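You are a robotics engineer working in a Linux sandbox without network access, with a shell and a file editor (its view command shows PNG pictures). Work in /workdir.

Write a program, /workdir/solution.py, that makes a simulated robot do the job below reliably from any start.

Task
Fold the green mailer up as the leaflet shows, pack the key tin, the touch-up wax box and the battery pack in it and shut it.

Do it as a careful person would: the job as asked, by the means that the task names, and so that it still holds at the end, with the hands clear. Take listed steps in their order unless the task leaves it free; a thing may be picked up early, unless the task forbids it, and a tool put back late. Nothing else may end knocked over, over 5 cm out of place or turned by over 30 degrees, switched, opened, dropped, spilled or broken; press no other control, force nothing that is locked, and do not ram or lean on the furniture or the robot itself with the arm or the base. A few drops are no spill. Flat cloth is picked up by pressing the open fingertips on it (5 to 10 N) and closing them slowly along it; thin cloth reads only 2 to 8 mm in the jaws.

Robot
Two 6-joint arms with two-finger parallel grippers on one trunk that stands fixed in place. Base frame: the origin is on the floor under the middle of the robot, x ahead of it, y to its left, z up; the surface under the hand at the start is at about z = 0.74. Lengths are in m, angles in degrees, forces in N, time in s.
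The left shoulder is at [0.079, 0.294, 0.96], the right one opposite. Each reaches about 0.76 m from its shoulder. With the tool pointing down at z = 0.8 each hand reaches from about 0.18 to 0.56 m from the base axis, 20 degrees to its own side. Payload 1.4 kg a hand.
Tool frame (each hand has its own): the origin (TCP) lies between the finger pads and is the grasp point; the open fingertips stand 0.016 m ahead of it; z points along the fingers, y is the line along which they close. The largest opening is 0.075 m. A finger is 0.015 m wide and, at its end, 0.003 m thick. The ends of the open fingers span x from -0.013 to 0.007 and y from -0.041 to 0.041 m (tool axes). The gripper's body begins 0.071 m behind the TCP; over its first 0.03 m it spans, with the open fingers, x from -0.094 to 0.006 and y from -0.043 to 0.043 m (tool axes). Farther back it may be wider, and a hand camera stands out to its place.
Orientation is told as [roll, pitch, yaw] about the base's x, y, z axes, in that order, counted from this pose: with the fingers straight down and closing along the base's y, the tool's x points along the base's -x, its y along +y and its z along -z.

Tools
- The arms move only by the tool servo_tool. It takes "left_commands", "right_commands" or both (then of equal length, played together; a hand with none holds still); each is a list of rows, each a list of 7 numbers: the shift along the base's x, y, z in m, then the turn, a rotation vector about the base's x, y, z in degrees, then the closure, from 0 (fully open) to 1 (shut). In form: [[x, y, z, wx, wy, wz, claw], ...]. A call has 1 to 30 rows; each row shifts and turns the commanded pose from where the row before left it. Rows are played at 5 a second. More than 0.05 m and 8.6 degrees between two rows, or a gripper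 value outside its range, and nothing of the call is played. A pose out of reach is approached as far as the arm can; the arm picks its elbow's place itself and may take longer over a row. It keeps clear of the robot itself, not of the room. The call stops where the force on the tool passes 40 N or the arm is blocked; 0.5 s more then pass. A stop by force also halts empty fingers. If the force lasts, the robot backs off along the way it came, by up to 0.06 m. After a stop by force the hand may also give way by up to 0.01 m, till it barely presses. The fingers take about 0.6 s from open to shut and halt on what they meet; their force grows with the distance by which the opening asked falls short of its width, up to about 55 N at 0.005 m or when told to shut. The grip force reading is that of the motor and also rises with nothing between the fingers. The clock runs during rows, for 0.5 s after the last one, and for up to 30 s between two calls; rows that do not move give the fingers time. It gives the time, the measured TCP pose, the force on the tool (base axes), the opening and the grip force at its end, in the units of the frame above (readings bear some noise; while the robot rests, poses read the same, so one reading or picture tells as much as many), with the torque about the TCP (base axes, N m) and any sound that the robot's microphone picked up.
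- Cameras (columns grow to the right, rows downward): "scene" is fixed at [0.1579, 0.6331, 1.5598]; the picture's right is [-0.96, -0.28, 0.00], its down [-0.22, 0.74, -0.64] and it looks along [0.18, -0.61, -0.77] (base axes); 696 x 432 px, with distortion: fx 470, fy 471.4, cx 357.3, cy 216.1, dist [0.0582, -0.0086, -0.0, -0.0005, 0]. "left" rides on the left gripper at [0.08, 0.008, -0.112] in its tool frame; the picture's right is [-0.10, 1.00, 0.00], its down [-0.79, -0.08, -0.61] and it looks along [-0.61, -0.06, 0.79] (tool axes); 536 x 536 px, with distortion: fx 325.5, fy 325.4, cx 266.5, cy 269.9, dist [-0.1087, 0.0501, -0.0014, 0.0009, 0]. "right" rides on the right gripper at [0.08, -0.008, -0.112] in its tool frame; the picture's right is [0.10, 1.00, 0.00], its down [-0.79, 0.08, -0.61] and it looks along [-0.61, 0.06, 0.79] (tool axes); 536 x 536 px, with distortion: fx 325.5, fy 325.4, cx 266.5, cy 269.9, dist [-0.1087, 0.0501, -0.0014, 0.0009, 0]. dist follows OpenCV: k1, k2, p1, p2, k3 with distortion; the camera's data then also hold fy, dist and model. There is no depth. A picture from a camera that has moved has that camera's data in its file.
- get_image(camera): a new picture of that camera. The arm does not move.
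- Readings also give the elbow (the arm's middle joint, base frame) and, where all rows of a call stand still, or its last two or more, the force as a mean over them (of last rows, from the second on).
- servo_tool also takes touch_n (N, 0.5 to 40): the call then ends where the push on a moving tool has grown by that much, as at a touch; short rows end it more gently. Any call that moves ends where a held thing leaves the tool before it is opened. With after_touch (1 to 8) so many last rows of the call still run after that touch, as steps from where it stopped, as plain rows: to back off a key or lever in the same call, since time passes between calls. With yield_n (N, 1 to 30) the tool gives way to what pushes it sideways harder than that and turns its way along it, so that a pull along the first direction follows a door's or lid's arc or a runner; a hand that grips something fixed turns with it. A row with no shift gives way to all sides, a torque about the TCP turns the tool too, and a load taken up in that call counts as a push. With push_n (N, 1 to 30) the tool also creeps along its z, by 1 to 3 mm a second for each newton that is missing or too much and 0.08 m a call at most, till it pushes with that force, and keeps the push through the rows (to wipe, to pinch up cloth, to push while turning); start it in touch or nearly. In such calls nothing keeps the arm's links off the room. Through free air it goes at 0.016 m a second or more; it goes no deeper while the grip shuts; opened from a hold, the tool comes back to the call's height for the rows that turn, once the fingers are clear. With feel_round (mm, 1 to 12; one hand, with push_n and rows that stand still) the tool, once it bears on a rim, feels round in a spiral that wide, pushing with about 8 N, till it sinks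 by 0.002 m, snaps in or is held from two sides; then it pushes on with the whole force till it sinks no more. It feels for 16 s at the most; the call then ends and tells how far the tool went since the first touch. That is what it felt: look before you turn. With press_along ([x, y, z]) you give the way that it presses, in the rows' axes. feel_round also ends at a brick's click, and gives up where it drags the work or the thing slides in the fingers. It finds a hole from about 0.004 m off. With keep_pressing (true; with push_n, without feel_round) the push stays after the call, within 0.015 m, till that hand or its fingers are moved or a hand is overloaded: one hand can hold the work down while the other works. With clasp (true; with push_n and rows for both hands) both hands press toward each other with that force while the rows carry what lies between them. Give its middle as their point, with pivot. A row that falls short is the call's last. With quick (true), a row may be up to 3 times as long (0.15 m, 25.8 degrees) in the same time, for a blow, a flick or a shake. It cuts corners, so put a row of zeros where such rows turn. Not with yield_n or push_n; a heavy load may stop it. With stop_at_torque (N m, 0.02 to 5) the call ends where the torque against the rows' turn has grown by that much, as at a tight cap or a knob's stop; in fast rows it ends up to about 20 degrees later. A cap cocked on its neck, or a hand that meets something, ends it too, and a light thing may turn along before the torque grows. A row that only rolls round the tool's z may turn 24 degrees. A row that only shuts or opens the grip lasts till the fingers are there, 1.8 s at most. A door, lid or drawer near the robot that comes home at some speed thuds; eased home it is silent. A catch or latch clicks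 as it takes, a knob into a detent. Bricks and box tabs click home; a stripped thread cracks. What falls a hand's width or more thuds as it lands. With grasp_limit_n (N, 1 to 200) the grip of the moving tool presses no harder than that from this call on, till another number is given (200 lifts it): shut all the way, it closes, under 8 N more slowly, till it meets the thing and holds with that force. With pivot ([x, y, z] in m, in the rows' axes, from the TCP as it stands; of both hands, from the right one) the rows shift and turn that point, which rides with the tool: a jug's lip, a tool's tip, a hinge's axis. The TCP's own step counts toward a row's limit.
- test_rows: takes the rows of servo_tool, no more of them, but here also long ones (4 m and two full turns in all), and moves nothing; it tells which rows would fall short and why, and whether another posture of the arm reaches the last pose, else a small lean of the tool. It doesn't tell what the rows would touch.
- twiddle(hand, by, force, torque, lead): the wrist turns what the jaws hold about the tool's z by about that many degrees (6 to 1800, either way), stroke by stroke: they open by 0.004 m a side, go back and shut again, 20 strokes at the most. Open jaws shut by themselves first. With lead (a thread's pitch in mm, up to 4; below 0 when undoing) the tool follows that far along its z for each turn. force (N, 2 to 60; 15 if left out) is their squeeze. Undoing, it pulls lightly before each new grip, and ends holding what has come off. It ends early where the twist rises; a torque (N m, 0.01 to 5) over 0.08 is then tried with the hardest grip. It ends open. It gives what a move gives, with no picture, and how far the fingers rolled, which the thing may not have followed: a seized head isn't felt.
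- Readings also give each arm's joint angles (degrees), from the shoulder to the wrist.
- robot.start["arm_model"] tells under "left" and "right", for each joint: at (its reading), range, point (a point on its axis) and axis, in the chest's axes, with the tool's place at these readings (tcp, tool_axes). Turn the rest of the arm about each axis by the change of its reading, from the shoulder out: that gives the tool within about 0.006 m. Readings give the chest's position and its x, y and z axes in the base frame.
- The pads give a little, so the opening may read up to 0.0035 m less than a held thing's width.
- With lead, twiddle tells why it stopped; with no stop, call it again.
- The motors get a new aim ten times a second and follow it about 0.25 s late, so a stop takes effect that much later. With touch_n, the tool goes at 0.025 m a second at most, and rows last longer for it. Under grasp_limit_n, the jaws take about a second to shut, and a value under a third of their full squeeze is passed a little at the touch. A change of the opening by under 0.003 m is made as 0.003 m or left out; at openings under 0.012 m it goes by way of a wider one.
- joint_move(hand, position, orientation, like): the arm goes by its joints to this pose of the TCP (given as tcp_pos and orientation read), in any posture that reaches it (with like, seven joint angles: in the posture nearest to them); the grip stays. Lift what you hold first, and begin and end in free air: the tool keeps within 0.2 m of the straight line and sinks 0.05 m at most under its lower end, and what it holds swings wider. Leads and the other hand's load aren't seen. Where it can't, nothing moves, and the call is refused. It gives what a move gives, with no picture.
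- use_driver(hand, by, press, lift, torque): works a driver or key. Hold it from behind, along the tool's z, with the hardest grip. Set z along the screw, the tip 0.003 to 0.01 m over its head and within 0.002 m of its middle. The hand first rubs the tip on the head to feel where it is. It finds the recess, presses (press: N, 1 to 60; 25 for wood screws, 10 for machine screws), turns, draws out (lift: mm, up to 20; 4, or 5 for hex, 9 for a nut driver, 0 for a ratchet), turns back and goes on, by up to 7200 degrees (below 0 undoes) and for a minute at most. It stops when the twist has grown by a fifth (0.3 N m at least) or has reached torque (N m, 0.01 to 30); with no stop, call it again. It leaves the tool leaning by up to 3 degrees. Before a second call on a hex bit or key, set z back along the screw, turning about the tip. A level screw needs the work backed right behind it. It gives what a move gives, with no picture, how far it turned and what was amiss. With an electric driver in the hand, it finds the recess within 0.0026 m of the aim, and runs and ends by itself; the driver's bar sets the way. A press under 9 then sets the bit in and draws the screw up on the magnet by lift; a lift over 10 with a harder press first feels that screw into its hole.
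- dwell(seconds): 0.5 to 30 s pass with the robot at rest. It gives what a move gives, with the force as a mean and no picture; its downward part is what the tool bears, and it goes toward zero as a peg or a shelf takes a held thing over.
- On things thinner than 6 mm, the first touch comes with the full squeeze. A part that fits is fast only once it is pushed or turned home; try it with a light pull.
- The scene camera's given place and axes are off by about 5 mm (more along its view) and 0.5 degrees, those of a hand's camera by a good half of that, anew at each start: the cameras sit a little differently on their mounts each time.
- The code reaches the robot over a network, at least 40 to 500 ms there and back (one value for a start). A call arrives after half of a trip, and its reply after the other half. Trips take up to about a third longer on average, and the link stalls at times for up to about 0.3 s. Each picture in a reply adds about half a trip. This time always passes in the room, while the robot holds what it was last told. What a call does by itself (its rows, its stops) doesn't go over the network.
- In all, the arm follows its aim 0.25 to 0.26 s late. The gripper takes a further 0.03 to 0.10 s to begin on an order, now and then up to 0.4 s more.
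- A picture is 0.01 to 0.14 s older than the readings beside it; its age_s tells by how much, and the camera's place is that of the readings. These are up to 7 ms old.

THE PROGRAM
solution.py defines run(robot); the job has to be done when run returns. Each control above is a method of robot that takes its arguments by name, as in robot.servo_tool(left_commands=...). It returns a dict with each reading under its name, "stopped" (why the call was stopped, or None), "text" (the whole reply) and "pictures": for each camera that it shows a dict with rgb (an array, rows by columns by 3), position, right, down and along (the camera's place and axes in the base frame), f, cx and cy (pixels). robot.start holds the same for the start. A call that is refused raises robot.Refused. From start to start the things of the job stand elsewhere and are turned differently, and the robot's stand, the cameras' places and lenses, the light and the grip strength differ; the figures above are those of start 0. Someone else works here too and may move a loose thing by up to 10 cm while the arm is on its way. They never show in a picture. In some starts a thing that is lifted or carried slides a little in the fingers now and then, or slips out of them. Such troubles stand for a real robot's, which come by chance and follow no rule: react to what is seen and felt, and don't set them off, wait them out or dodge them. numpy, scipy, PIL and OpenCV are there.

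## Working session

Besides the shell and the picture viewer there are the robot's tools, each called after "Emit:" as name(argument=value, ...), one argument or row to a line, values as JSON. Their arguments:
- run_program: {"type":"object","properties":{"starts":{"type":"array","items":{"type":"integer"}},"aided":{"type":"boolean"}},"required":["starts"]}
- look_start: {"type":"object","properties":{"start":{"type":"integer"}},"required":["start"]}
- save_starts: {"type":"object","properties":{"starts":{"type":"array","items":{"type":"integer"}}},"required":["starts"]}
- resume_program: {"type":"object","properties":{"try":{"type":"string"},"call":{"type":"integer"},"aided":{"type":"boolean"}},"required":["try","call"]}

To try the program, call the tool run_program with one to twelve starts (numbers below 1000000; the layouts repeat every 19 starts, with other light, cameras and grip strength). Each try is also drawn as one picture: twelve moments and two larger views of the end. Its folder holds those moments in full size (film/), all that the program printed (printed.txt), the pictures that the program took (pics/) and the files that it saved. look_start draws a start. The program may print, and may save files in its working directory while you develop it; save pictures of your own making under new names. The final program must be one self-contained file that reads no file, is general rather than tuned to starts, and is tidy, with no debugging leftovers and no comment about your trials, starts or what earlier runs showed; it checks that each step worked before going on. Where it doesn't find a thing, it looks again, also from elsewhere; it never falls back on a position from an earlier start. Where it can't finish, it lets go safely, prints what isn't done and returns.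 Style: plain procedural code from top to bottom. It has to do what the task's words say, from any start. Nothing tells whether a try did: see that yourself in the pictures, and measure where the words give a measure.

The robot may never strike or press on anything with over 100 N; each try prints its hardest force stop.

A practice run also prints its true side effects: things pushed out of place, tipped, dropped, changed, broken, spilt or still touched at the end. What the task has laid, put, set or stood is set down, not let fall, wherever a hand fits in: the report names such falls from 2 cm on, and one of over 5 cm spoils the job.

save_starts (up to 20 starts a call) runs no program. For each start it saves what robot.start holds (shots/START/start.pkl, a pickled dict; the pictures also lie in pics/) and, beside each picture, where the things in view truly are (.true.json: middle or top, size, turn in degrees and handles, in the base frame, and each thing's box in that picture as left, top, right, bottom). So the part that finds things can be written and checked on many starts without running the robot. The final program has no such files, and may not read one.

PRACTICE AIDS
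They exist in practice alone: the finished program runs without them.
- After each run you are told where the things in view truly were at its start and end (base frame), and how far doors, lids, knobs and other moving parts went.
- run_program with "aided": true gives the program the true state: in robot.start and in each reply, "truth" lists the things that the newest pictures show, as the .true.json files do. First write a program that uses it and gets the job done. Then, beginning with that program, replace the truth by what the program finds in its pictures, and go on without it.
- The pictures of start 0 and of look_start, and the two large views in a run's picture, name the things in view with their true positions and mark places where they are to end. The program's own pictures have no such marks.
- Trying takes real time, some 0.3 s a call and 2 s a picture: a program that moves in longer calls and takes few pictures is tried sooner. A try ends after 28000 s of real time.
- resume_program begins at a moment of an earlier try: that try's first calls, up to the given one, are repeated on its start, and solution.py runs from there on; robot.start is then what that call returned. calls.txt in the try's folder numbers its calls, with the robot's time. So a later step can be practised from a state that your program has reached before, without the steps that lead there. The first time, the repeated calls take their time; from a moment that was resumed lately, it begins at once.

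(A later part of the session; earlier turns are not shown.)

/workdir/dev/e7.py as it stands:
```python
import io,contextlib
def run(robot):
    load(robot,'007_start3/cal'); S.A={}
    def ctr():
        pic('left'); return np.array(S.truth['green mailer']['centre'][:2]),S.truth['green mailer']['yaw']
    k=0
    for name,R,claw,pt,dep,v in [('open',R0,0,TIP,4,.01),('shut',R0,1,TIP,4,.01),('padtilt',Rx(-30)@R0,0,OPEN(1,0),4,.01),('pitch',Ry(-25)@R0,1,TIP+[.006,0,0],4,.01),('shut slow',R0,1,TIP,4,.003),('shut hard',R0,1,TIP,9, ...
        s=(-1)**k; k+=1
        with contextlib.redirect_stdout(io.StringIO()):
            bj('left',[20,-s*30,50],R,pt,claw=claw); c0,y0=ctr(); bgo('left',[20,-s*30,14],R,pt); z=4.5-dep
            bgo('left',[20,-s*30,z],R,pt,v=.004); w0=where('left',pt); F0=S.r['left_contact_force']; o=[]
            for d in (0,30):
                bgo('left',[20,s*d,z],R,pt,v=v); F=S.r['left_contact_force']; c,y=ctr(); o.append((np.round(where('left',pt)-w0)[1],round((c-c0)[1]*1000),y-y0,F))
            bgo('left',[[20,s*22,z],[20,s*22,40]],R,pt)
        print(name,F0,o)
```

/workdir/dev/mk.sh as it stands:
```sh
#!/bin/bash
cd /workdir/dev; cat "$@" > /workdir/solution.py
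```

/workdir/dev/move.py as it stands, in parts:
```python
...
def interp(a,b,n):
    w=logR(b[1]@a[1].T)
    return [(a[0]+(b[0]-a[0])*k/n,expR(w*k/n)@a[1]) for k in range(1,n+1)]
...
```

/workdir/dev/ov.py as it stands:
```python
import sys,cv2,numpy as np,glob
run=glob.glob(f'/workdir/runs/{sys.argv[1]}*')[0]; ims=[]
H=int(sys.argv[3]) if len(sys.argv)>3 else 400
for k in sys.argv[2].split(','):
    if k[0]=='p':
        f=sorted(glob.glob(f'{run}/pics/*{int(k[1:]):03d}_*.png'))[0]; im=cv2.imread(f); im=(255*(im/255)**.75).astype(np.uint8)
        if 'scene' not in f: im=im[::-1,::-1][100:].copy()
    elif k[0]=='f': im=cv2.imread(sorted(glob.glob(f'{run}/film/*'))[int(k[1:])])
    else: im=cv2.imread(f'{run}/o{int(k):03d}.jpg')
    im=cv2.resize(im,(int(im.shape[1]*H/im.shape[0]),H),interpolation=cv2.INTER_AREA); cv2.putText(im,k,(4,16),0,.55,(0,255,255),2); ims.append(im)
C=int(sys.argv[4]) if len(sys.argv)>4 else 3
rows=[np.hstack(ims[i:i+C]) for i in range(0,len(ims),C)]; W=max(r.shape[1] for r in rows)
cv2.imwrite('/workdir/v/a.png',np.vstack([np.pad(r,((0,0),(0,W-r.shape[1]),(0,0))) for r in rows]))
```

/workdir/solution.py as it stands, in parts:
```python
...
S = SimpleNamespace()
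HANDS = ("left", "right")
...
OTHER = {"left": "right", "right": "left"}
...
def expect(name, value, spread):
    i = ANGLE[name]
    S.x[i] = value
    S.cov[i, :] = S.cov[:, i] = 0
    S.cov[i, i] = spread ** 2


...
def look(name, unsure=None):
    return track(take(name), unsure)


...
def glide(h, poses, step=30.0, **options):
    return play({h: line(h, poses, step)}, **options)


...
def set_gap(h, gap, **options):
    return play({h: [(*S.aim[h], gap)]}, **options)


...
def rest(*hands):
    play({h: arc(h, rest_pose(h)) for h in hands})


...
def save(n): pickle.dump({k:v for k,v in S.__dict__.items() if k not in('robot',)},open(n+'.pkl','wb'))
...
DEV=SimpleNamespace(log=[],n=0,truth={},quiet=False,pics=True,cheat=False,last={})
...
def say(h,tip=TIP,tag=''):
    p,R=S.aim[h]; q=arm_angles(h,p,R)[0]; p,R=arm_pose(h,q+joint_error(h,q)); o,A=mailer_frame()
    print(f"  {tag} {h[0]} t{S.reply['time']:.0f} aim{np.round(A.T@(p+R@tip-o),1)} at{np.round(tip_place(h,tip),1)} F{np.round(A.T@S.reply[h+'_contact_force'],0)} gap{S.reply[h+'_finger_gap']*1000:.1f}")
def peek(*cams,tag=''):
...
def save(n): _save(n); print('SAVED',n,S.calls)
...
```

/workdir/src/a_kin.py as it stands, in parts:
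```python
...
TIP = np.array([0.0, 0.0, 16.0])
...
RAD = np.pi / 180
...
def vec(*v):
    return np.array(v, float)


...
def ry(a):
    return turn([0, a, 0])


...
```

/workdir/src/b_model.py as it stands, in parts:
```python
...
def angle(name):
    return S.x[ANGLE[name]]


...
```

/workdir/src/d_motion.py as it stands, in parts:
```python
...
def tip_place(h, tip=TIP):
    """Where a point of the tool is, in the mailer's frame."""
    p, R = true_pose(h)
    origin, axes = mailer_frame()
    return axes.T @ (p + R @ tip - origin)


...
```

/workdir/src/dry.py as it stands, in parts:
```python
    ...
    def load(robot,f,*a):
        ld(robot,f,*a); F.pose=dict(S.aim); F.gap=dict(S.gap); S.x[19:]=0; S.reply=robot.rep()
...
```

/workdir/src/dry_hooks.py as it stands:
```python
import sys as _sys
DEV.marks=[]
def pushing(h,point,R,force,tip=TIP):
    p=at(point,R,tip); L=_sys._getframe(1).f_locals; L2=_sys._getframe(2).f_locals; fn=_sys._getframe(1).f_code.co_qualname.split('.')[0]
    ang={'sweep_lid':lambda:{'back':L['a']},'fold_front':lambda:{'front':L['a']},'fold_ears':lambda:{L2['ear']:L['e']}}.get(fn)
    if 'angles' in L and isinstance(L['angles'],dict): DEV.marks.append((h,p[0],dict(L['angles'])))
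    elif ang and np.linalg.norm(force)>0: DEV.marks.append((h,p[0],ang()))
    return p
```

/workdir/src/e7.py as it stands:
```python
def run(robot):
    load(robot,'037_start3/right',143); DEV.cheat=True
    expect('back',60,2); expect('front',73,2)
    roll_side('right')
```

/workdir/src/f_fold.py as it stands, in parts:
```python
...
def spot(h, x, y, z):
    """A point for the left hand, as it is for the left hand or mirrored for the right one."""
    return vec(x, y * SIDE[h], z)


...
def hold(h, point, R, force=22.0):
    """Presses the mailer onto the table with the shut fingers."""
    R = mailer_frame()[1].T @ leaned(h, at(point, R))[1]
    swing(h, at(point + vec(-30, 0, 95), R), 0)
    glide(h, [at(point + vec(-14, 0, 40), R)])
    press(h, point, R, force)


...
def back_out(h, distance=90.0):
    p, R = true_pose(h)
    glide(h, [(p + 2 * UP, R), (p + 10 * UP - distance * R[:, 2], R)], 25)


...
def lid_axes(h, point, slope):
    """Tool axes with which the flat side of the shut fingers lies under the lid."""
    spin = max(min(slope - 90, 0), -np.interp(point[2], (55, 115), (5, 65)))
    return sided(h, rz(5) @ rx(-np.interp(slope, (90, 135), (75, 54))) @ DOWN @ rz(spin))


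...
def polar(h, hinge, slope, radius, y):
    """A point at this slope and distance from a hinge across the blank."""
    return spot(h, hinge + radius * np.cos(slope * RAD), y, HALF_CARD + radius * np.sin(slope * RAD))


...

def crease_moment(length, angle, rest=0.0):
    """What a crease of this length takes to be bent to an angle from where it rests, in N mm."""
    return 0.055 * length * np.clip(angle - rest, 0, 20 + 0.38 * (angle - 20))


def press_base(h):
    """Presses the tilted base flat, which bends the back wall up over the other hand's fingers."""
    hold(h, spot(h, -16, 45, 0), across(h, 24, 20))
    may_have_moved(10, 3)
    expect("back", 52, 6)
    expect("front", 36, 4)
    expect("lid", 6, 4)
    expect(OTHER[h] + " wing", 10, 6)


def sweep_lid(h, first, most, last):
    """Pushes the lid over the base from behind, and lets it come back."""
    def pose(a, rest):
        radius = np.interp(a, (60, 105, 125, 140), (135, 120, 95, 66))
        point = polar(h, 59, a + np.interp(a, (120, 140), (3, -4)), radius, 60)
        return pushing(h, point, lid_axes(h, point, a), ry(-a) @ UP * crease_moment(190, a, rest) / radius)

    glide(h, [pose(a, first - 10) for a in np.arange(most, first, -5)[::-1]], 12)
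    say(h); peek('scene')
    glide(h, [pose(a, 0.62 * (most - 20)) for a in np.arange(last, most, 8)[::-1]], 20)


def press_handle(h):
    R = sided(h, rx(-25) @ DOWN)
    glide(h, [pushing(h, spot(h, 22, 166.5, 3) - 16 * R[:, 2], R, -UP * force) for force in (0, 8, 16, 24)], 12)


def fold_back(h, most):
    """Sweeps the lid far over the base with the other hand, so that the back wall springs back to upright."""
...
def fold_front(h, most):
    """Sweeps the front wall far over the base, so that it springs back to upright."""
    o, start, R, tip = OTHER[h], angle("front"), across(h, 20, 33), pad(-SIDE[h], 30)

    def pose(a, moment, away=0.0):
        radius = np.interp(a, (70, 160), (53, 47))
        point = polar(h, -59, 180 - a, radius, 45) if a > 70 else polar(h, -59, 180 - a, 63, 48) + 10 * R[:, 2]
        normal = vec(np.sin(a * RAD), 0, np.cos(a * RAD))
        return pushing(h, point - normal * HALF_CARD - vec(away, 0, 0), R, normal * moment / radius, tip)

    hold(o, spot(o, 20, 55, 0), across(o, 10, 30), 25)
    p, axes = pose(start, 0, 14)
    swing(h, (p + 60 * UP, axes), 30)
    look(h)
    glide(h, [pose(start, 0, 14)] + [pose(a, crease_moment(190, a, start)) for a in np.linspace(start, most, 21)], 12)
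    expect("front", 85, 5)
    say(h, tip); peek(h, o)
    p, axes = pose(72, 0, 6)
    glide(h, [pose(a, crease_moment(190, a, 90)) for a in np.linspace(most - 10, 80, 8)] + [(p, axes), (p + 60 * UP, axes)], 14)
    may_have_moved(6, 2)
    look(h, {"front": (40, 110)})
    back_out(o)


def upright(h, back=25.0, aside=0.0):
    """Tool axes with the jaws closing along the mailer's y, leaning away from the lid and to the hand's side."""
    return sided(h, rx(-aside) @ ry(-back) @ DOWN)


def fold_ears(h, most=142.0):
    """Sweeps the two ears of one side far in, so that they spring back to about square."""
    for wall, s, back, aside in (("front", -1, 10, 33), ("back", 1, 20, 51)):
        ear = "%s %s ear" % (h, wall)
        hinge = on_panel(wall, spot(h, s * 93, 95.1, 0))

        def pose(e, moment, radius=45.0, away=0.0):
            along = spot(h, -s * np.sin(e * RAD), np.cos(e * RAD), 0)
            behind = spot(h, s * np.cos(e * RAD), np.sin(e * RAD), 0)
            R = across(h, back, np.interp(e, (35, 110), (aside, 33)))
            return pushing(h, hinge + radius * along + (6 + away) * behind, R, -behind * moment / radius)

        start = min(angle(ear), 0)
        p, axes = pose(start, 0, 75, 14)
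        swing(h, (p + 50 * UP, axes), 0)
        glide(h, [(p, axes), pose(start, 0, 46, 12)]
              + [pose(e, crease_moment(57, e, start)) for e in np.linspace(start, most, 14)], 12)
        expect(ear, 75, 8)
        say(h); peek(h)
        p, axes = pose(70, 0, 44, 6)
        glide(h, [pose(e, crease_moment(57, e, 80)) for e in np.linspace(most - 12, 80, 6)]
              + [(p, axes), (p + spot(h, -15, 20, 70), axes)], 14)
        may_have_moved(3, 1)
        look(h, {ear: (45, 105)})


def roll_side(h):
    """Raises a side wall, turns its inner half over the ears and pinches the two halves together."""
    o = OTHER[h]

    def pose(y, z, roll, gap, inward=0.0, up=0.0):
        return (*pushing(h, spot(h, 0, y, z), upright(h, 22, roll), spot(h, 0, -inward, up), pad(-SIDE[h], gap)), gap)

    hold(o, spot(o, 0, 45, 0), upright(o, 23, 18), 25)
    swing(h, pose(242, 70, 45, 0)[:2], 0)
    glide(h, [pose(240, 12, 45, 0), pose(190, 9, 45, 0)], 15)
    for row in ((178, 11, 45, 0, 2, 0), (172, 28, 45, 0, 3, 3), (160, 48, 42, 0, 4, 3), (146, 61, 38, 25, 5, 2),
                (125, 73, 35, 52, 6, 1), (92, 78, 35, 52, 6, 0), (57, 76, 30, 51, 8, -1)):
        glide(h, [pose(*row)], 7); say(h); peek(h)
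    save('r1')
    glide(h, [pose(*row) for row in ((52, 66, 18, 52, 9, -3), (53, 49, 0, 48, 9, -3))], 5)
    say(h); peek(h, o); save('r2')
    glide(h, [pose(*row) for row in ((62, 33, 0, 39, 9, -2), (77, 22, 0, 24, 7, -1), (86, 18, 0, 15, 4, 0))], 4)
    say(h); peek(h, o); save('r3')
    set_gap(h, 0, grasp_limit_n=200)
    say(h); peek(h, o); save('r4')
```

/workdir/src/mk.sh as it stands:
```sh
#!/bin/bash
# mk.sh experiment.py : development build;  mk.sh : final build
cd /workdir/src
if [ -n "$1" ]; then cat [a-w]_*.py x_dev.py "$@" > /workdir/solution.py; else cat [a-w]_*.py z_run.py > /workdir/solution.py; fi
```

Emit:
resume_program(
  try="037_start3",
  call=143,
  aided=true,
)

```text
start 3: the program ran to its end; ended at 300 s after 28 calls; force stops 1, the hardest at 42 N; side effects: kit box is still touched; kit box right inner is still touched; picture: runs/040_start3/film.png
truly, at the start (base frame, m): green mailer middle [0.325, -0.006, 0.741], turned -79.0 degrees; key tin middle [0.537, 0.262, 0.748], turned -125.0 degrees; green mailer inside top [0.329, -0.005, 0.743], turned -79.0 degrees; touch-up wax box middle [0.478, -0.2, 0.748], turned 99.0 degrees; battery pack middle [0.559, -0.153, 0.749], turned -157.0 degrees; green mailer left back ear middle [0.39, 0.13, 0.741], turned to 0.0 degrees (shut 90.0, open 0.0); green mailer left wall top middle [0.294, 0.156, 0.741], turned to 0.0 degrees (shut 90.0, open 0.0); green mailer left inner wall middle [0.287, 0.19, 0.741], turned to 0.0 degrees (shut 90.0, open 0.0); green mailer left outer wall middle [0.3, 0.122, 0.741], turned to -0.0 degrees (shut 90.0, open 0.0); green mailer left lid wing middle [0.481, 0.136, 0.741], turned to 0.0 degrees (shut 90.0, open 0.0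); green mailer left front ear middle [0.215, 0.096, 0.741], turned to -0.0 degrees (shut 90.0, open 0.0); green mailer back wall middle [0.414, 0.011, 0.741], turned to -0.0 degrees (shut 90.0, open 0.0); green mailer lid middle [0.501, 0.028, 0.741], turned to -0.0 degrees (shut 90.0, open 0.0); green mailer front wall middle [0.236, -0.023, 0.741], turned to 0.0 degrees (shut 90.0, open 0.0); green mailer tuck flap middle [0.585, 0.044, 0.741], turned to -0.0 degrees (shut 90.0, open 0.0); green mailer right back ear middle [0.435, -0.108, 0.741], turned to 0.0 degrees (shut 90.0, open 0.0)
truly, at the end (base frame, m): green mailer middle [0.369, 0.022, 0.741], turned -83.0 degrees; key tin middle [0.537, 0.262, 0.748], turned -125.0 degrees; green mailer inside top [0.373, 0.022, 0.743], turned -83.0 degrees; touch-up wax box middle [0.478, -0.2, 0.748], turned 99.0 degrees; battery pack middle [0.559, -0.153, 0.749], turned -157.0 degrees; green mailer right wall top middle [0.376, -0.04, 0.797], turned to 39.9 degrees (shut 90.0, open 0.0); green mailer right inner wall middle [0.373, -0.014, 0.777], turned to 60.0 degrees (shut 90.0, open 0.0); green mailer right outer wall middle [0.378, -0.06, 0.769], turned to 121.2 degrees (shut 90.0, open 0.0); green mailer left front ear middle [0.298, 0.114, 0.781], turned to 78.7 degrees (shut 90.0, open 0.0); green mailer left outer wall middle [0.354, 0.151, 0.742], turned to 0.8 degrees (shut 90.0, open 0.0); green mailer right back ear middle [0.448, -0.04, 0.771], turned to 156.2 degrees (shut 90.0, open 0.0); green mailer right front ear middle [0.306, -0.057, 0.771], turned to 157.5 degrees (shut 90.0, open 0.0); green mailer left back ear middle [0.417, 0.13, 0.781], turned to 74.9 degrees (shut 90.0, open 0.0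); green mailer front wall middle [0.29, 0.012, 0.765], turned to 48.2 degrees (shut 90.0, open 0.0); green mailer back wall middle [0.449, 0.031, 0.765], turned to 47.2 degrees (shut 90.0, open 0.0); green mailer left wall top middle [0.35, 0.185, 0.742], turned to 0.1 degrees (shut 90.0, open 0.0)
truly, parts that move: green mailer left back ear turns from 90 (shut) to 0 (open) degrees: 0 at the start, 0 to 75.1 on the way, 74.9 at the end; green mailer left wall top turns from 90 (shut) to 0 (open) degrees: 0 at the start, 0 to 0.1 on the way, 0.1 at the end; green mailer left inner wall turns from 90 (shut) to 0 (open) degrees: 0 at the start, 0 to 0.1 on the way, 0.1 at the end; green mailer left outer wall turns from 90 (shut) to 0 (open) degrees: -0 at the start, -0 to 0.8 on the way, 0.8 at the end; green mailer left lid wing turns from 90 (shut) to 0 (open) degrees: 0 at the start, 0 to 1.8 on the way, 1.8 at the end; green mailer left front ear turns from 90 (shut) to 0 (open) degrees: -0 at the start, -0 to 78.9 on the way, 78.7 at the end; green mailer back wall turns from 90 (shut) to 0 (open) degrees: -0 at the start, -0 to 60.8 on the way, 47.2 at the end; green mailer lid turns from 90 (shut) to 0 (open) degrees: -0 at the start, -0 to 8 on the way, 8 at the end
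   l t274 aim[-34.8  83.6 -20.7] at[-6.3 52.5 -1.2] F[-2.  1. 25.] gap0.0
   r t280 aim[  -1.5 -175.1   12.9] at[   0.1 -176.3   13.1] F[ 1. -1. -2.] gap0.0
  TRUE  back=61 front=73 Lbe=75 Lfe=79 Rbe=77 Rfe=80 Rinn=50 Rout=4 Rtop=6 x=368 y=20 yaw=6
   r t282 aim[  -0.2 -165.    35.4] at[  -0.8 -169.9   31.7] F[ 3. -3. -4.] gap0.0
  TRUE  Rinn=40 Rout=18
   r t284 aim[  -0.2 -151.2   56.5] at[   0.1 -154.7   55.2] F[-0. -2.  0.] gap0.0
  TRUE  Rinn=38 Rout=40
   r t285 aim[  -0.8 -145.9   61.1] at[  -0.1 -147.6   60.9] F[ 3. -2. -4.] gap24.8
  TRUE  Rout=56
   r t287 aim[  -1.4 -135.5   65.3] at[  -0.4 -137.4   65. ] F[ 1. -1. -2.] gap51.8
  TRUE  Rbe=79 Rfe=83 Rout=72
   r t289 aim[  -1.5 -103.5   69.3] at[  -1.4 -105.8   68. ] F[-2. -3.  2.] gap51.8
  TRUE  Rbe=95 Rfe=99 Rout=93
   r t292 aim[ -1.2 -65.   71.1] at[  0.3 -68.3  71.8] F[-2. -4.  3.] gap52.1
  TRUE  Rbe=106 Rfe=121 Rinn=57 Rout=98 Rtop=10
SAVED r1 162
   r t294 aim[  3.5 -50.3  52.7] at[  2.1 -56.8  58. ] F[-6. -8. 14.] gap49.0
  TRUE  front=65 Rbe=129 Rfe=146 Rinn=69 Rout=106 Rtop=19
SAVED r2 165
 !! 296.2 stopped in row 5 (right hand): the force on the tool passed its limit  {}
   r t296 aim[  2.5 -61.9  60. ] at[  2.5 -61.9  60. ] F[-7. -6. 21.] gap38.4
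  TRUE  front=63 Rfe=141 Rtop=21
SAVED r3 168
   r t299 aim[  2.5 -61.9  60. ] at[  8.7 -56.2  60.4] F[-2. -1. 15.] gap0.0
  TRUE  back=48 front=49 Rbe=156 Rfe=158 Rinn=61 Rout=121 Rtop=41 y=22
SAVED r4 171
```

```bash
cd /workdir/src; python3 - <<'E'
s=open('f_fold.py').read()
a=s.index('    for row in ((178, 11, 45')
s=s[:a]+'''    glide(h, [pose(*row) for row in ((178, 11, 45, 0, 1, 0), (170, 30, 45, 0, 1, 1), (157, 51, 42, 0, 1, 1), (143, 65, 38, 25, 1, 1),
                (122, 77, 35, 52, 1, 0), (92, 81, 35, 54, 1, 0), (57, 77, 30, 54, 1, 0))], 8)
    say(h); peek(h); save('r1')
    for row in ((52, 66, 17, 54, 1, -1), (53, 50, 0, 50, 1, -1), (62, 35, 0, 41, 1, -1), (77, 24, 0, 25, 1, -1), (86, 20, 0, 15, 0, 0)):
        ok = glide(h, [pose(*row)], 4); say(h); peek(h)
        if not ok or S.reply[h+'_contact_force'][2]>18: return
    save('r3')
    set_gap(h, 0, grasp_limit_n=200)
    say(h); peek(h, o); save('r4')
'''
open('f_fold.py','w').write(s)
E
./mk.sh e7.py; python3 dry.py 3 -c
cat > e8.py <<'E'
def run(robot):
    load(robot,'037_start3/g',109); DEV.cheat=True
    expect('back',75,2); expect('front',80,2); expect('lid',10,2)
    for h in HANDS:
        hold(OTHER[h],spot(h,0,-40,0),upright(OTHER[h],25,10)); fold_ears(h); back_out(OTHER[h]); rest(*HANDS); peek('scene',tag='set'); look('scene'); save(h)
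E
cp ../solution.py /tmp/keep.py; ./mk.sh e8.py; python3 dry.py 3 -f; cp /tmp/keep.py ../solution.py
```

```text
3 dry ok 23 13
   >roll_side[hold(o, spot(o, 0, 45, 0), upright] l.body/Lfe:5
3 dry ok 65 23
   >run[hold(OTHER[h],spot(h,0,-40,0),upri] r.f+/base:1 r.f-/base:0 l.f+/base:0 l.f-/base:1
   >fold_ears[glide(h, [(p, axes), pose(start, 0] l.body/plate:12 l.f+/Lfe:-1 l.f-/Lfe:-1 l.f-/Lbe:-1 l.f+/Lbe:-1 r.f-/Rfe:-1 r.f+/Rfe:-1 r.f+/Rbe:-1 r.f-/Rbe:-1
   >fold_ears[glide(h, [pose(e, crease_moment(57] l.f+/Lfe:-1 l.f-/Lfe:-1 l.f+/Lbe:-1 l.f-/Lbe:-1 r.f+/Rfe:-1 r.f-/Rfe:-1 r.f+/Rbe:-1 r.f-/Rbe:-1
   >back_out[glide(h, [(p + 2 * UP, R), (p + 10] r.f+/base:3 r.f-/base:2 l.f+/base:2 l.f-/base:3
```

Emit:
resume_program(
  try="037_start3",
  call=143,
  aided=true,
)

```text
start 3: the program ran to its end; ended at 289 s after 13 calls; force stops 0; side effects: kit box is still touched; kit box right side is still touched; kit box right inner is still touched; picture: runs/041_start3/film.png
truly, at the start (base frame, m): green mailer middle [0.325, -0.006, 0.741], turned -79.0 degrees; key tin middle [0.537, 0.262, 0.748], turned -125.0 degrees; green mailer inside top [0.329, -0.005, 0.743], turned -79.0 degrees; touch-up wax box middle [0.478, -0.2, 0.748], turned 99.0 degrees; battery pack middle [0.559, -0.153, 0.749], turned -157.0 degrees; green mailer left back ear middle [0.39, 0.13, 0.741], turned to 0.0 degrees (shut 90.0, open 0.0); green mailer left wall top middle [0.294, 0.156, 0.741], turned to 0.0 degrees (shut 90.0, open 0.0); green mailer left inner wall middle [0.287, 0.19, 0.741], turned to 0.0 degrees (shut 90.0, open 0.0); green mailer left outer wall middle [0.3, 0.122, 0.741], turned to -0.0 degrees (shut 90.0, open 0.0); green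 mailer left lid wing middle [0.481, 0.136, 0.741], turned to 0.0 degrees (shut 90.0, open 0.0); green mailer left front ear middle [0.215, 0.096, 0.741], turned to -0.0 degrees (shut 90.0, open 0.0); green mailer back wall middle [0.414, 0.011, 0.741], turned to -0.0 degrees (shut 90.0, open 0.0); green mailer lid middle [0.501, 0.028, 0.741], turned to -0.0 degrees (shut 90.0, open 0.0); green mailer front wall middle [0.236, -0.023, 0.741], turned to 0.0 degrees (shut 90.0, open 0.0); green mailer tuck flap middle [0.585, 0.044, 0.741], turned to -0.0 degrees (shut 90.0, open 0.0); green mailer right back ear middle [0.435, -0.108, 0.741], turned to 0.0 degrees (shut 90.0, open 0.0)
truly, at the end (base frame, m): green mailer middle [0.368, 0.02, 0.741], turned -83.0 degrees; key tin middle [0.537, 0.262, 0.748], turned -125.0 degrees; green mailer inside top [0.372, 0.021, 0.743], turned -83.0 degrees; touch-up wax box middle [0.478, -0.2, 0.748], turned 99.0 degrees; battery pack middle [0.559, -0.153, 0.749], turned -157.0 degrees; green mailer right inner wall middle [0.375, -0.041, 0.8], turned to 98.8 degrees (shut 90.0, open 0.0); green mailer right wall top middle [0.378, -0.07, 0.808], turned to 5.8 degrees (shut 90.0, open 0.0); green mailer right outer wall middle [0.379, -0.074, 0.773], turned to 95.6 degrees (shut 90.0, open 0.0); green mailer right front ear middle [0.332, -0.072, 0.779], turned to 105.3 degrees (shut 90.0, open 0.0); green mailer left front ear middle [0.311, 0.115, 0.779], turned to 78.9 degrees (shut 90.0, open 0.0); green mailer right back ear middle [0.429, -0.063, 0.78], turned to 101.2 degrees (shut 90.0, open 0.0); green mailer left back ear middle [0.407, 0.127, 0.78], turned to 75.0 degrees (shut 90.0, open 0.0); green mailer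 left outer wall middle [0.353, 0.15, 0.742], turned to 0.0 degrees (shut 90.0, open 0.0); green mailer front wall middle [0.298, 0.012, 0.771], turned to 69.0 degrees (shut 90.0, open 0.0); green mailer back wall middle [0.442, 0.029, 0.769], turned to 61.6 degrees (shut 90.0, open 0.0); green mailer left wall top middle [0.349, 0.184, 0.742], turned to 0.1 degrees (shut 90.0, open 0.0)
truly, parts that move: green mailer left back ear turns from 90 (shut) to 0 (open) degrees: 0 at the start, 0 to 75.1 on the way, 75 at the end; green mailer left wall top turns from 90 (shut) to 0 (open) degrees: 0 at the start, 0 to 0.1 on the way, 0.1 at the end; green mailer left inner wall turns from 90 (shut) to 0 (open) degrees: 0 at the start, 0 to 0.1 on the way, 0.1 at the end; green mailer left outer wall turns from 90 (shut) to 0 (open) degrees: -0 at the start, -0 to -0 on the way, 0 at the end; green mailer left lid wing turns from 90 (shut) to 0 (open) degrees: 0 at the start, 0 to 1.8 on the way, 1.8 at the end; green mailer left front ear turns from 90 (shut) to 0 (open) degrees: -0 at the start, -0 to 78.9 on the way, 78.9 at the end; green mailer back wall turns from 90 (shut) to 0 (open) degrees: -0 at the start, -0 to 61.6 on the way, 61.6 at the end; green mailer lid turns from 90 (shut) to 0 (open) degrees: -0 at the start, -0 to 8 on the way, 8 at the end
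   l t274 aim[-34.8  83.6 -20.7] at[-6.3 52.5 -1.2] F[-2.  1. 25.] gap0.0
   r t284 aim[  0.1 -78.4  64.7] at[  1.7 -81.5  67.4] F[-3. -4.  3.] gap54.6
  TRUE  back=61 front=72 Lbe=75 Lfe=79 Rbe=105 Rfe=119 Rinn=58 Rout=98 Rtop=11 x=368 y=20 yaw=6
SAVED r1 150
   r t286 aim[ -1.  -76.6  57.8] at[  2.1 -76.3  62.1] F[-4. -3.  3.] gap54.6
  TRUE  Rfe=116 Rinn=74 Rtop=15
   r t287 aim[ -0.4 -75.6  49.7] at[  4.3 -69.8  58.7] F[-5. -4. 14.] gap51.5
  TRUE  front=70 Rfe=112 Rinn=86
   r t289 aim[ -0.4 -80.1  34.7] at[  1.9 -74.5  49.8] F[-11.  -3.  37.] gap44.6
  TRUE  Rbe=102 Rfe=106 Rinn=98 Rout=96 Rtop=6
```

```bash
cd /workdir/src; python3 - <<'E'
s=open('f_fold.py').read()
a=s.index('def crease_moment('); b=s.index('def press_base(h):')
s=s[:a]+'''def crease_moment(angle, rest=0.0):
    """What the crease of the front or back wall takes to be bent to an angle from where it rests, in N mm.
    Far over, the ears bear on the side walls and add to it."""
    return 10.5 * np.clip(angle - rest, 0, 20 + 0.38 * (angle - 20)) + np.interp(angle, (138, 150), (0, 250))


'''+s[b:]
s=s.replace("crease_moment(190, ","crease_moment(").replace("crease_moment(57, e, start)","0.1 * crease_moment(e, start)").replace("crease_moment(57, e, 80)","0")
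s=s.replace("np.interp(slope, (90, 135), (75, 54))","np.interp(slope, (90, 122, 145), (75, 58, 34))")
a=s.index('def sweep_lid('); b=s.index('def press_handle(h):')
s=s[:a]+'''def slope_of(h, hinge, tip=TIP):
    x, _, z = tip_place(h, tip)
    return np.arctan2(z - 7, x - hinge) / RAD


def sweep_lid(h, first, most, last):
    """Pushes the lid over the base from behind, and lets it come back."""
    def pose(a, moment):
        radius = np.interp(a, (60, 105, 122, 138), (135, 120, 90, 54))
        point = polar(h, 59, a + np.interp(a, (118, 138), (3, -6)), radius, 60)
        way = ry(-a) @ vec(-np.interp(a, (110, 140), (0, 0.3)), 0, 1)
        return pushing(h, point, lid_axes(h, point, a), way * moment / radius)

    glide(h, [pose(a, crease_moment(a, first - 10)) for a in np.arange(most, first, -4)[::-1]], 14)
    say(h, tag=f'{slope_of(h, 59):.0f}'); peek('scene')
    for more in (250, 500):
        if most > 140 and slope_of(h, 59) < most - 2:
            glide(h, [pose(most, crease_moment(most) + more)], 4)
            say(h, tag=f'{slope_of(h, 59):.0f}'); peek('scene')
    glide(h, [pose(a, 0.6 * crease_moment(a, 0.62 * (most - 20))) for a in np.arange(last, most, 7)[::-1]], 20)


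'''+s[b:]
s=s.replace("""    say(h, tip); peek(h, o)
    p, axes = pose(72, 0, 6)
    glide(h, [pose(a, crease_moment(a, 90))""","""    say(h, tip, f'{180 - slope_of(h, -59, tip):.0f}'); peek(h)
    p, axes = pose(72, 0, 6)
    glide(h, [pose(a, 0.6 * crease_moment(a, 90))""")
s=s.replace("def fold_ears(h, most=142.0):","def fold_ears(h, most=132.0):").replace("p, axes = pose(70, 0, 44, 6)","p, axes = pose(62, 0, 44, 6)").replace("np.linspace(most - 12, 80, 6)","np.linspace(most - 12, 72, 6)")
a=s.index('    glide(h, [pose(*row) for row in ((178, 11, 45')
s=s[:a]+'''    glide(h, [pose(*row) for row in ((178, 11, 45, 0, 1, 0), (170, 30, 45, 0, 1, 1), (157, 51, 42, 0, 1, 1), (143, 67, 40, 20, 1, 1),
                (112, 86, 40, 60, 0, 0), (85, 98, 40, 75), (61, 99, 39, 75))], 8)
    say(h); peek(h); save('r1')
    for row in ((55, 84, 31, 62), (53, 66, 16, 55), (55, 50, 0, 49), (63, 35, 0, 40), (77, 24, 0, 25), (86, 20, 0, 15)):
        ok = glide(h, [pose(*row)], 4); say(h); peek(h)
        if not ok or S.reply[h+'_contact_force'][2]>18: return
    save('r3')
    set_gap(h, 0, grasp_limit_n=200)
    say(h); peek(h, o); save('r4')
'''
s=s.replace("    hold(o, spot(o, 0, 45, 0), upright(o, 23, 18), 25)","    hold(o, spot(o, 0, 42, 0), upright(o, 25, 14), 22)")
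open('f_fold.py','w').write(s)
E
cat > e6.py <<'E'
def run(robot):
    load(robot,'035_start3/e',75); expect('back',50,5); expect('front',35,3); expect('right top',2,2); expect('right inner',33,4)
    h='right'; o='left'; DEV.cheat=True; DEV.quiet=True
    fold_back(h,159); peek('scene',tag='set'); save('f')
    if angle('back')<78 or angle('lid')>14 or abs(S.x[0]-365)>30: return
    fold_front(o,156); rest(*HANDS); peek('scene',tag='set'); look('scene'); save('g')
    if angle('front')<70 or abs(S.x[0]-365)>30: return
    for h in HANDS:
        hold(OTHER[h],spot(h,0,-40,0),upright(OTHER[h],27,10)); fold_ears(h); back_out(OTHER[h]); rest(*HANDS); peek('scene',tag='set'); look('scene'); save(h)
    roll_side('right')
E
./mk.sh e6.py; python3 dry.py 3 -c
```

```text
3 dry ok 148 57
   fold_back>sweep_lid[glide(h, [pose(a, crease_moment(a,] l.body/Lwin:2
   fold_back>sweep_lid[glide(h, [pose(a, 0.6 * crease_mom] l.body/Lwin:2
   >fold_front[hold(o, spot(o, 20, 55, 0), across] r.wrist/flap:0
   fold_front>back_out[glide(h, [(p + 2 * UP, R), (p + 10] r.wrist/flap:0
   >run[hold(OTHER[h],spot(h,0,-40,0),upri] l.body/Lfe:8
   >roll_side[hold(o, spot(o, 0, 42, 0), upright] l.body/Lfe:5
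   >roll_side[ok = glide(h, [pose(*row)], 4); sa] r.wrist/flap:4
   >roll_side[set_gap(h, 0, grasp_limit_n=200)] r.wrist/flap:4
```

```bash
cd /workdir/src; sed -i 's/hold(o, spot(o, 20, 55, 0), across(o, 10, 30), 25)/hold(o, spot(o, 25, 55, 0), across(o, 16, 30), 25)/' f_fold.py; ./mk.sh e6.py; python3 dry.py 3 -c | grep front
```

```text
   >fold_front[hold(o, spot(o, 25, 55, 0), across] r.wrist/flap:3
   fold_front>back_out[glide(h, [(p + 2 * UP, R), (p + 10] r.wrist/flap:3
```

Emit:
resume_program(
  try="035_start3",
  call=75,
  aided=true,
)

```text
start 3: the program ran to its end; ended at 161 s after 20 calls; force stops 0; side effects: none; picture: runs/042_start3/film.png
truly, at the start (base frame, m): green mailer middle [0.325, -0.006, 0.741], turned -79.0 degrees; key tin middle [0.537, 0.262, 0.748], turned -125.0 degrees; green mailer inside top [0.329, -0.005, 0.743], turned -79.0 degrees; touch-up wax box middle [0.478, -0.2, 0.748], turned 99.0 degrees; battery pack middle [0.559, -0.153, 0.749], turned -157.0 degrees; green mailer left back ear middle [0.39, 0.13, 0.741], turned to 0.0 degrees (shut 90.0, open 0.0); green mailer left wall top middle [0.294, 0.156, 0.741], turned to 0.0 degrees (shut 90.0, open 0.0); green mailer left inner wall middle [0.287, 0.19, 0.741], turned to 0.0 degrees (shut 90.0, open 0.0); green mailer left outer wall middle [0.3, 0.122, 0.741], turned to -0.0 degrees (shut 90.0, open 0.0); green mailer left lid wing middle [0.481, 0.136, 0.741], turned to 0.0 degrees (shut 90.0, open 0.0); green mailer left front ear middle [0.215, 0.096, 0.741], turned to -0.0 degrees (shut 90.0, open 0.0); green mailer back wall middle [0.414, 0.011, 0.741], turned to -0.0 degrees (shut 90.0, open 0.0); green mailer lid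 middle [0.501, 0.028, 0.741], turned to -0.0 degrees (shut 90.0, open 0.0); green mailer front wall middle [0.236, -0.023, 0.741], turned to 0.0 degrees (shut 90.0, open 0.0); green mailer tuck flap middle [0.585, 0.044, 0.741], turned to -0.0 degrees (shut 90.0, open 0.0); green mailer right back ear middle [0.435, -0.108, 0.741], turned to 0.0 degrees (shut 90.0, open 0.0)
truly, at the end (base frame, m): green mailer middle [0.363, 0.016, 0.741], turned -82.0 degrees; key tin middle [0.537, 0.262, 0.748], turned -125.0 degrees; green mailer inside top [0.367, 0.016, 0.743], turned -82.0 degrees; touch-up wax box middle [0.478, -0.2, 0.748], turned 99.0 degrees; battery pack middle [0.559, -0.153, 0.749], turned -157.0 degrees; green mailer left inner wall middle [0.337, 0.213, 0.742], turned to 0.1 degrees (shut 90.0, open 0.0); green mailer right inner wall middle [0.388, -0.176, 0.759], turned to 33.0 degrees (shut 90.0, open 0.0); green mailer left lid wing middle [0.431, 0.136, 0.86], turned to 1.9 degrees (shut 90.0, open 0.0); green mailer left wall top middle [0.341, 0.179, 0.742], turned to 0.1 degrees (shut 90.0, open 0.0); green mailer right wall top middle [0.384, -0.148, 0.742], turned to 0.4 degrees (shut 90.0, open 0.0); green mailer right front ear middle [0.295, -0.115, 0.759], turned to 1.2 degrees (shut 90.0, open 0.0); green mailer left outer wall middle [0.346, 0.145, 0.742], turned to 0.1 degrees (shut 90.0, open 0.0); green mailer left back ear middle [0.417, 0.145, 0.77], turned to -10.0 degrees (shut 90.0, open 0.0); green mailer left front ear middle [0.264, 0.125, 0.758], turned to 0.1 degrees (shut 90.0, open 0.0); green mailer right lid wing middle [0.461, -0.082, 0.86], turned to 0.0 degrees (shut 90.0, open 0.0); green mailer right outer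 wall middle [0.38, -0.113, 0.742], turned to 0.0 degrees (shut 90.0, open 0.0)
truly, parts that move: green mailer left back ear turns from 90 (shut) to 0 (open) degrees: 0 at the start, -20.2 to 0.2 on the way, -10 at the end; green mailer left wall top turns from 90 (shut) to 0 (open) degrees: 0 at the start, 0 to 0.1 on the way, 0.1 at the end; green mailer left inner wall turns from 90 (shut) to 0 (open) degrees: 0 at the start, 0 to 0.1 on the way, 0.1 at the end; green mailer left outer wall turns from 90 (shut) to 0 (open) degrees: -0 at the start, -0 to 0.3 on the way, 0.1 at the end; green mailer left lid wing turns from 90 (shut) to 0 (open) degrees: 0 at the start, 0 to 10.5 on the way, 1.9 at the end; green mailer left front ear turns from 90 (shut) to 0 (open) degrees: -0 at the start, -0 to 0.1 on the way, 0.1 at the end; green mailer back wall turns from 90 (shut) to 0 (open) degrees: -0 at the start, -0 to 146.9 on the way, 77.5 at the end; green mailer lid turns from 90 (shut) to 0 (open) degrees: -0 at the start, -1.3 to 7.9 on the way, 1.3 at the end
  104 l t125 aim[ 17.7  59.7 117.3] at[ 30.6  58.9 121.3] F[9. 1. 1.] gap0.0
  TRUE  back=107 front=34 Lwin=5 Rinn=32 Rtop=2 flap=-7 x=371 y=11 yaw=6
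   r t140 aim[  22.4 -193.7   -4.9] at[  19.2 -173.5   15.2] F[ 2. -2. 24.] gap2.2
  TRUE  back=54 Lwin=3 Rinn=63 Rtop=-0 flap=-1 x=363 y=15 yaw=8
  159 l t147 aim[-3.  87.3  0.3] at[ 3.3 62.1 27.9] F[ 3. 12. 28.] gap0.0
  TRUE  back=147 Lbe=-20 lid=2 Rbe=-20
  TRUE set Lbe=-10 Rbe=-10 Rinn=33
SAVED f 95
```

```bash
cd /workdir/src; cat > e6.py <<'E'
def run(robot):
    load(robot,'042_start3/f',95); expect('back',77,2); expect('lid',1,2)
    h='right'; o='left'; DEV.cheat=True; DEV.quiet=True
    fold_front(o,153); rest(*HANDS); peek('scene',tag='set'); look('scene'); save('g')
    if angle('front')<70 or abs(S.x[0]-365)>30: return
    for h in HANDS:
        hold(OTHER[h],spot(h,0,-40,0),upright(OTHER[h],27,10)); fold_ears(h); back_out(OTHER[h]); rest(*HANDS); peek('scene',tag='set'); look('scene'); save(h)
    roll_side('right')
E
./mk.sh e6.py; python3 dry.py 3 -c
```

```text
3 dry ok 114 44
   >fold_front[glide(h, [pose(start, 0, 14)] + [p] l.body/plate:3
   >run[hold(OTHER[h],spot(h,0,-40,0),upri] l.body/Lfe:8
   >roll_side[hold(o, spot(o, 0, 42, 0), upright] l.body/Lfe:5
```

Emit:
resume_program(
  try="042_start3",
  call=95,
  aided=true,
)

```text
start 3: the program crashed; ended at 269 s after 50 calls; force stops 2, the hardest at 46 N; side effects: kit box is still touched; picture: runs/043_start3/film.png
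truly, at the start (base frame, m): green mailer middle [0.325, -0.006, 0.741], turned -79.0 degrees; key tin middle [0.537, 0.262, 0.748], turned -125.0 degrees; green mailer inside top [0.329, -0.005, 0.743], turned -79.0 degrees; touch-up wax box middle [0.478, -0.2, 0.748], turned 99.0 degrees; battery pack middle [0.559, -0.153, 0.749], turned -157.0 degrees; green mailer left back ear middle [0.39, 0.13, 0.741], turned to 0.0 degrees (shut 90.0, open 0.0); green mailer left wall top middle [0.294, 0.156, 0.741], turned to 0.0 degrees (shut 90.0, open 0.0); green mailer left inner wall middle [0.287, 0.19, 0.741], turned to 0.0 degrees (shut 90.0, open 0.0); green mailer left outer wall middle [0.3, 0.122, 0.741], turned to -0.0 degrees (shut 90.0, open 0.0); green mailer left lid wing middle [0.481, 0.136, 0.741], turned to 0.0 degrees (shut 90.0, open 0.0); green mailer left front ear middle [0.215, 0.096, 0.741], turned to -0.0 degrees (shut 90.0, open 0.0); green mailer back wall middle [0.414, 0.011, 0.741], turned to -0.0 degrees (shut 90.0, open 0.0); green mailer lid middle [0.501, 0.028, 0.741], turned to -0.0 degrees (shut 90.0, open 0.0); green mailer front wall middle [0.236, -0.023, 0.741], turned to 0.0 degrees (shut 90.0, open 0.0); green mailer tuck flap middle [0.585, 0.044, 0.741], turned to -0.0 degrees (shut 90.0, open 0.0); green mailer right back ear middle [0.435, -0.108, 0.741], turned to 0.0 degrees (shut 90.0, open 0.0)
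truly, at the end (base frame, m): green mailer middle [0.37, 0.018, 0.741], turned -84.0 degrees; key tin middle [0.537, 0.262, 0.748], turned -125.0 degrees; green mailer inside top [0.374, 0.019, 0.743], turned -84.0 degrees; touch-up wax box middle [0.478, -0.2, 0.748], turned 99.0 degrees; green mailer front wall middle [0.304, 0.012, 0.772], turned to 76.2 degrees (shut 90.0, open 0.0); green mailer left front ear middle [0.317, 0.121, 0.776], turned to 62.2 degrees (shut 90.0, open 0.0); green mailer back wall middle [0.443, 0.025, 0.77], turned to 64.1 degrees (shut 90.0, open 0.0); green mailer left back ear middle [0.41, 0.126, 0.779], turned to 70.1 degrees (shut 90.0, open 0.0); green mailer left outer wall middle [0.358, 0.148, 0.742], turned to 0.0 degrees (shut 90.0, open 0.0); green mailer left wall top middle [0.354, 0.182, 0.742], turned to 0.1 degrees (shut 90.0, open 0.0); green mailer lid middle [0.481, 0.029, 0.85], turned to 0.3 degrees (shut 90.0, open 0.0); green mailer right back ear middle [0.43, -0.079, 0.78], turned to 72.9 degrees (shut 90.0, open 0.0); green mailer left inner wall middle [0.351, 0.216, 0.742], turned to 0.1 degrees (shut 90.0, open 0.0); green mailer left lid wing middle [0.47, 0.139, 0.851], turned to 1.8 degrees (shut 90.0, open 0.0); green mailer right outer wall middle [0.383, -0.111, 0.741], turned to -0.0 degrees (shut 90.0, open 0.0); green mailer right front ear middle [0.307, -0.108, 0.769], turned to -21.1 degrees (shut 90.0, open 0.0)
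truly, parts that move: green mailer left back ear turns from 90 (shut) to 0 (open) degrees: 0 at the start, -20.2 to 135.8 on the way, 70.1 at the end; green mailer left wall top turns from 90 (shut) to 0 (open) degrees: 0 at the start, 0 to 0.1 on the way, 0.1 at the end; green mailer left inner wall turns from 90 (shut) to 0 (open) degrees: 0 at the start, 0 to 0.1 on the way, 0.1 at the end; green mailer left outer wall turns from 90 (shut) to 0 (open) degrees: -0 at the start, -0 to 0.3 on the way, 0 at the end; green mailer left lid wing turns from 90 (shut) to 0 (open) degrees: 0 at the start, 0 to 10.5 on the way, 1.8 at the end; green mailer left front ear turns from 90 (shut) to 0 (open) degrees: -0 at the start, -58.6 to 81.1 on the way, 62.2 at the end; green mailer back wall turns from 90 (shut) to 0 (open) degrees: -0 at the start, -0 to 146.9 on the way, 64.1 at the end; green mailer lid turns from 90 (shut) to 0 (open) degrees: -0 at the start, -1.3 to 7.9 on the way, 0.3 at the end
   r t169 aim[-21.6 -84.8 -24.8] at[ 13.1 -60.2  -1.1] F[-5. -4. 31.] gap0.0
  159 l t178 aim[-14.3  70.6  11.3] at[-2.9 45.9 28.2] F[-6.  2. 22.] gap29.8
  TRUE  back=75 front=156 Lbe=-10 Lfe=-59 Rbe=-10 Rfe=-59 Rinn=33 x=367 y=18 yaw=5
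  TRUE set Lfe=-28 Lwin=2 Rfe=-28
SAVED g 108
   r t195 aim[-34.8 -66.2 -17.5] at[ -6.7 -46.6   0.7] F[-2. -1. 27.] gap0.0
 !! 203.1 stopped in row 22 (left hand): the force on the tool passed its limit  {}
   l t203 aim[-27.3 113.7  30.4] at[-27.3 113.7  30.4] F[0. 0. 2.] gap0.0
  TRUE  front=88 Lfe=81
   l t214 aim[34.4 65.9 37.7] at[32.7 60.9 38.3] F[-4.  2.  1.] gap0.0
  TRUE  back=67 front=79 Lbe=136 Lfe=62
  TRUE set Lbe=70
SAVED left 125
   l t231 aim[-30.9  69.2 -16. ] at[-5.5 40.6  1.6] F[-1.  2. 26.] gap0.0
 !! 238.6 stopped in row 19 (right hand): the force on the tool passed its limit {}
   r t239 aim[ -81.  -130.    53.7] at[ -81.  -130.    53.7] F[-1. -0.  0.] gap0.0
  TRUE  front=76 Rfe=-21 x=369
   r t251 aim[ 38.9 -66.3  36. ] at[ 45.3 -63.8  36.4] F[-4. -2.  2.] gap0.0
  TRUE  back=64 Rbe=141
  TRUE set Rbe=73 x=371
SAVED right 142
   l t268 aim[-31.1  73.7 -17.1] at[ 5.5 34.4  8. ] F[ 2. -2.  2.] gap0.0
Traceback (most recent call last):
  File "solution.py", line 1139, in run
    roll_side('right')
    ~~~~~~~~~^^^^^^^^^
  File "solution.py", line 1049, in roll_side
    hold(o, spot(o, 0, 42, 0), upright(o, 25, 14), 22)
    ~~~~^^^^^^^^^^^^^^^^^^^^^^^^^^^^^^^^^^^^^^^^^^^^^^
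  File "solution.py", line 775, in hold
    press(h, point, R, force)
    ~~~~~^^^^^^^^^^^^^^^^^^^^
  File "solution.py", line 783, in press
    raise Trouble("the %s hand found nothing to press on" % h)
<run_path>.Trouble: the left hand found nothing to press on
```

```bash
cd /workdir; ls runs/043*/film runs/043*/pics | grep png | tr '\n' ' '; sed -n '109,143p' runs/043*/calls.txt | tr '\n' ';'; python3 - <<'E'
import pickle,glob,numpy as np
for f in sorted(glob.glob('/workdir/runs/043*/o0*.pkl')):
    x0,c0,seen,rep,lens,h,uns,T=pickle.load(open(f,'rb')); print(f[-8:],h,rep['time'],x0[:3].round(0),x0[3:19].round(0))
E
```

```text
00_117s.png 01_134s.png 02_147s.png 03_161s.png 04_182s.png 05_188s.png 06_203s.png 07_214s.png 08_225s.png 09_255s.png 10_261s.png 11_269s.png 123_scene.png 129_left.png 131_left.png 134_left.png 137_scene.png 138_scene.png 145_left.png 147_left.png 151_left.png 153_left.png 156_scene.png 157_scene.png 164_right.png 166_right.png 169_right.png 172_right.png 175_scene.png 176_scene.png 109 191.5 s servo_tool;110 192.6 s servo_tool;111 195.4 s servo_tool;112 198.1 s servo_tool;113 203.1 s servo_tool;114 203.2 s get_image;115 207.1 s servo_tool;116 207.3 s get_image;117 209.2 s servo_tool;118 214.4 s servo_tool;119 214.7 s get_image;120 218.6 s servo_tool;121 218.8 s get_image;122 221.1 s servo_tool;123 224.3 s servo_tool;124 224.5 s get_image;125 224.8 s get_image;126 227.7 s servo_tool;127 228.9 s servo_tool;128 231.2 s servo_tool;129 234.2 s servo_tool;130 238.6 s servo_tool;131 238.8 s get_image;132 243.3 s servo_tool;133 243.5 s get_image;134 245.6 s servo_tool;135 250.9 s servo_tool;136 251.1 s get_image;137 255.0 s servo_tool;138 255.2 s get_image;139 257.7 s servo_tool;140 261.1 s servo_tool;141 261.3 s get_image;142 261.6 s get_image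;143 264.6 s servo_tool;o001.pkl left 171.4 [363.   8.   7.] [ 34.  77.   1.  -1.   0. -10.   0.   0.   0.   2.   1. -10.   0.   0.
  33.   0.]
o002.pkl left 182.2 [365.   9.   7.] [ 85.  77.   1.  -1.   0. -10.   0.   0.   0.   2.   1. -10.   0.   0.
  33.   0.]
o003.pkl scene 188.1 [379.  -1.   4.] [ 80.  75.   1.  -1. -28. -10.   0.   0.   0.   2. -28. -10.   0.   0.
  33.   0.]
o004.pkl left 207.1 [371.   7.   4.] [ 79.  75.   1.  -1.  75. -10.   0.   0.   0.   2. -28. -10.   0.   0.
  33.   0.]
o005.pkl left 218.6 [369.   9.   5.] [ 79.  75.   1.  -1.  62.  75.   0.   0.   0.   2. -28. -10.   0.   0.
  33.   0.]
o006.pkl scene 224.3 [370.   9.   4.] [ 79.  67.  -1.  -1.  62.  70.   0.   0.   0.   2. -28. -10.   0.   0.
  33.   0.]
o007.pkl right 243.3 [371.  11.   5.] [ 78.  67.  -1.  -1.  62.  70.   0.   0.   0.   2.  75. -10.   0.   0.
  33.   0.]
o008.pkl right 255.0 [369.   8.   4.] [ 76.  67.   0.  -1.  62.  70.   0.   0.   0.   1. -21.  75.   0.   0.
  33.   0.]
o009.pkl scene 261.1 [370.   9.   4.] [ 76.  64.  -1.  -1.  62.  70.   0.   0.   0.   2. -21.  73.   0.   0.
  33.   0.]
```

```bash
cd /workdir/src; cat > e8.py <<'E'
def run(robot):
    load(robot,'043_start3/g',108); DEV.cheat=True; print(S.x[:19])
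    for h in HANDS:
        hold(OTHER[h],spot(h,0,-40,0),upright(OTHER[h],27,10)); fold_ears(h); back_out(OTHER[h]); rest(*HANDS); peek('scene',tag='set'); look('scene'); save(h)
E
./mk.sh e8.py; python3 dry.py 3 -f -v | grep -v 'aim\|SAVED'; cd ..; python3 dev/ov.py 043 f6,p145,p164 380 3
```

```text
3 dry ok 66 23
[371.1    6.81   4.21  78.72  74.78   1.    -0.87 -28.5   -9.9    0.     0.1    0.1    1.9  -28.5   -9.9    0.     0.4   32.8    0.  ]

   >run[hold(OTHER[h],spot(h,0,-40,0),upri] r.f+/base:0 r.f-/base:-0 l.f+/base:-0 l.f-/base:0
   >fold_ears[glide(h, [(p, axes), pose(start, 0] l.body/plate:14 l.f+/Lfe:-1 l.f-/Lfe:-1 l.f-/Lbe:-1 l.f+/Lbe:-1 r.f-/Rfe:-1 r.f+/Rfe:-1 r.f+/Rbe:-1 r.f-/Rbe:-1
   >fold_ears[glide(h, [pose(e, 0) for e in np.l] l.f+/Lfe:-1 l.f-/Lfe:-1 l.f+/Lbe:-1 l.f-/Lbe:-1 r.f+/Rfe:-1 r.f-/Rfe:-1 r.f+/Rbe:-1 r.f-/Rbe:-1
   >back_out[glide(h, [(p + 2 * UP, R), (p + 10] r.f+/base:2 r.f-/base:2 l.f+/base:2 l.f-/base:2
```

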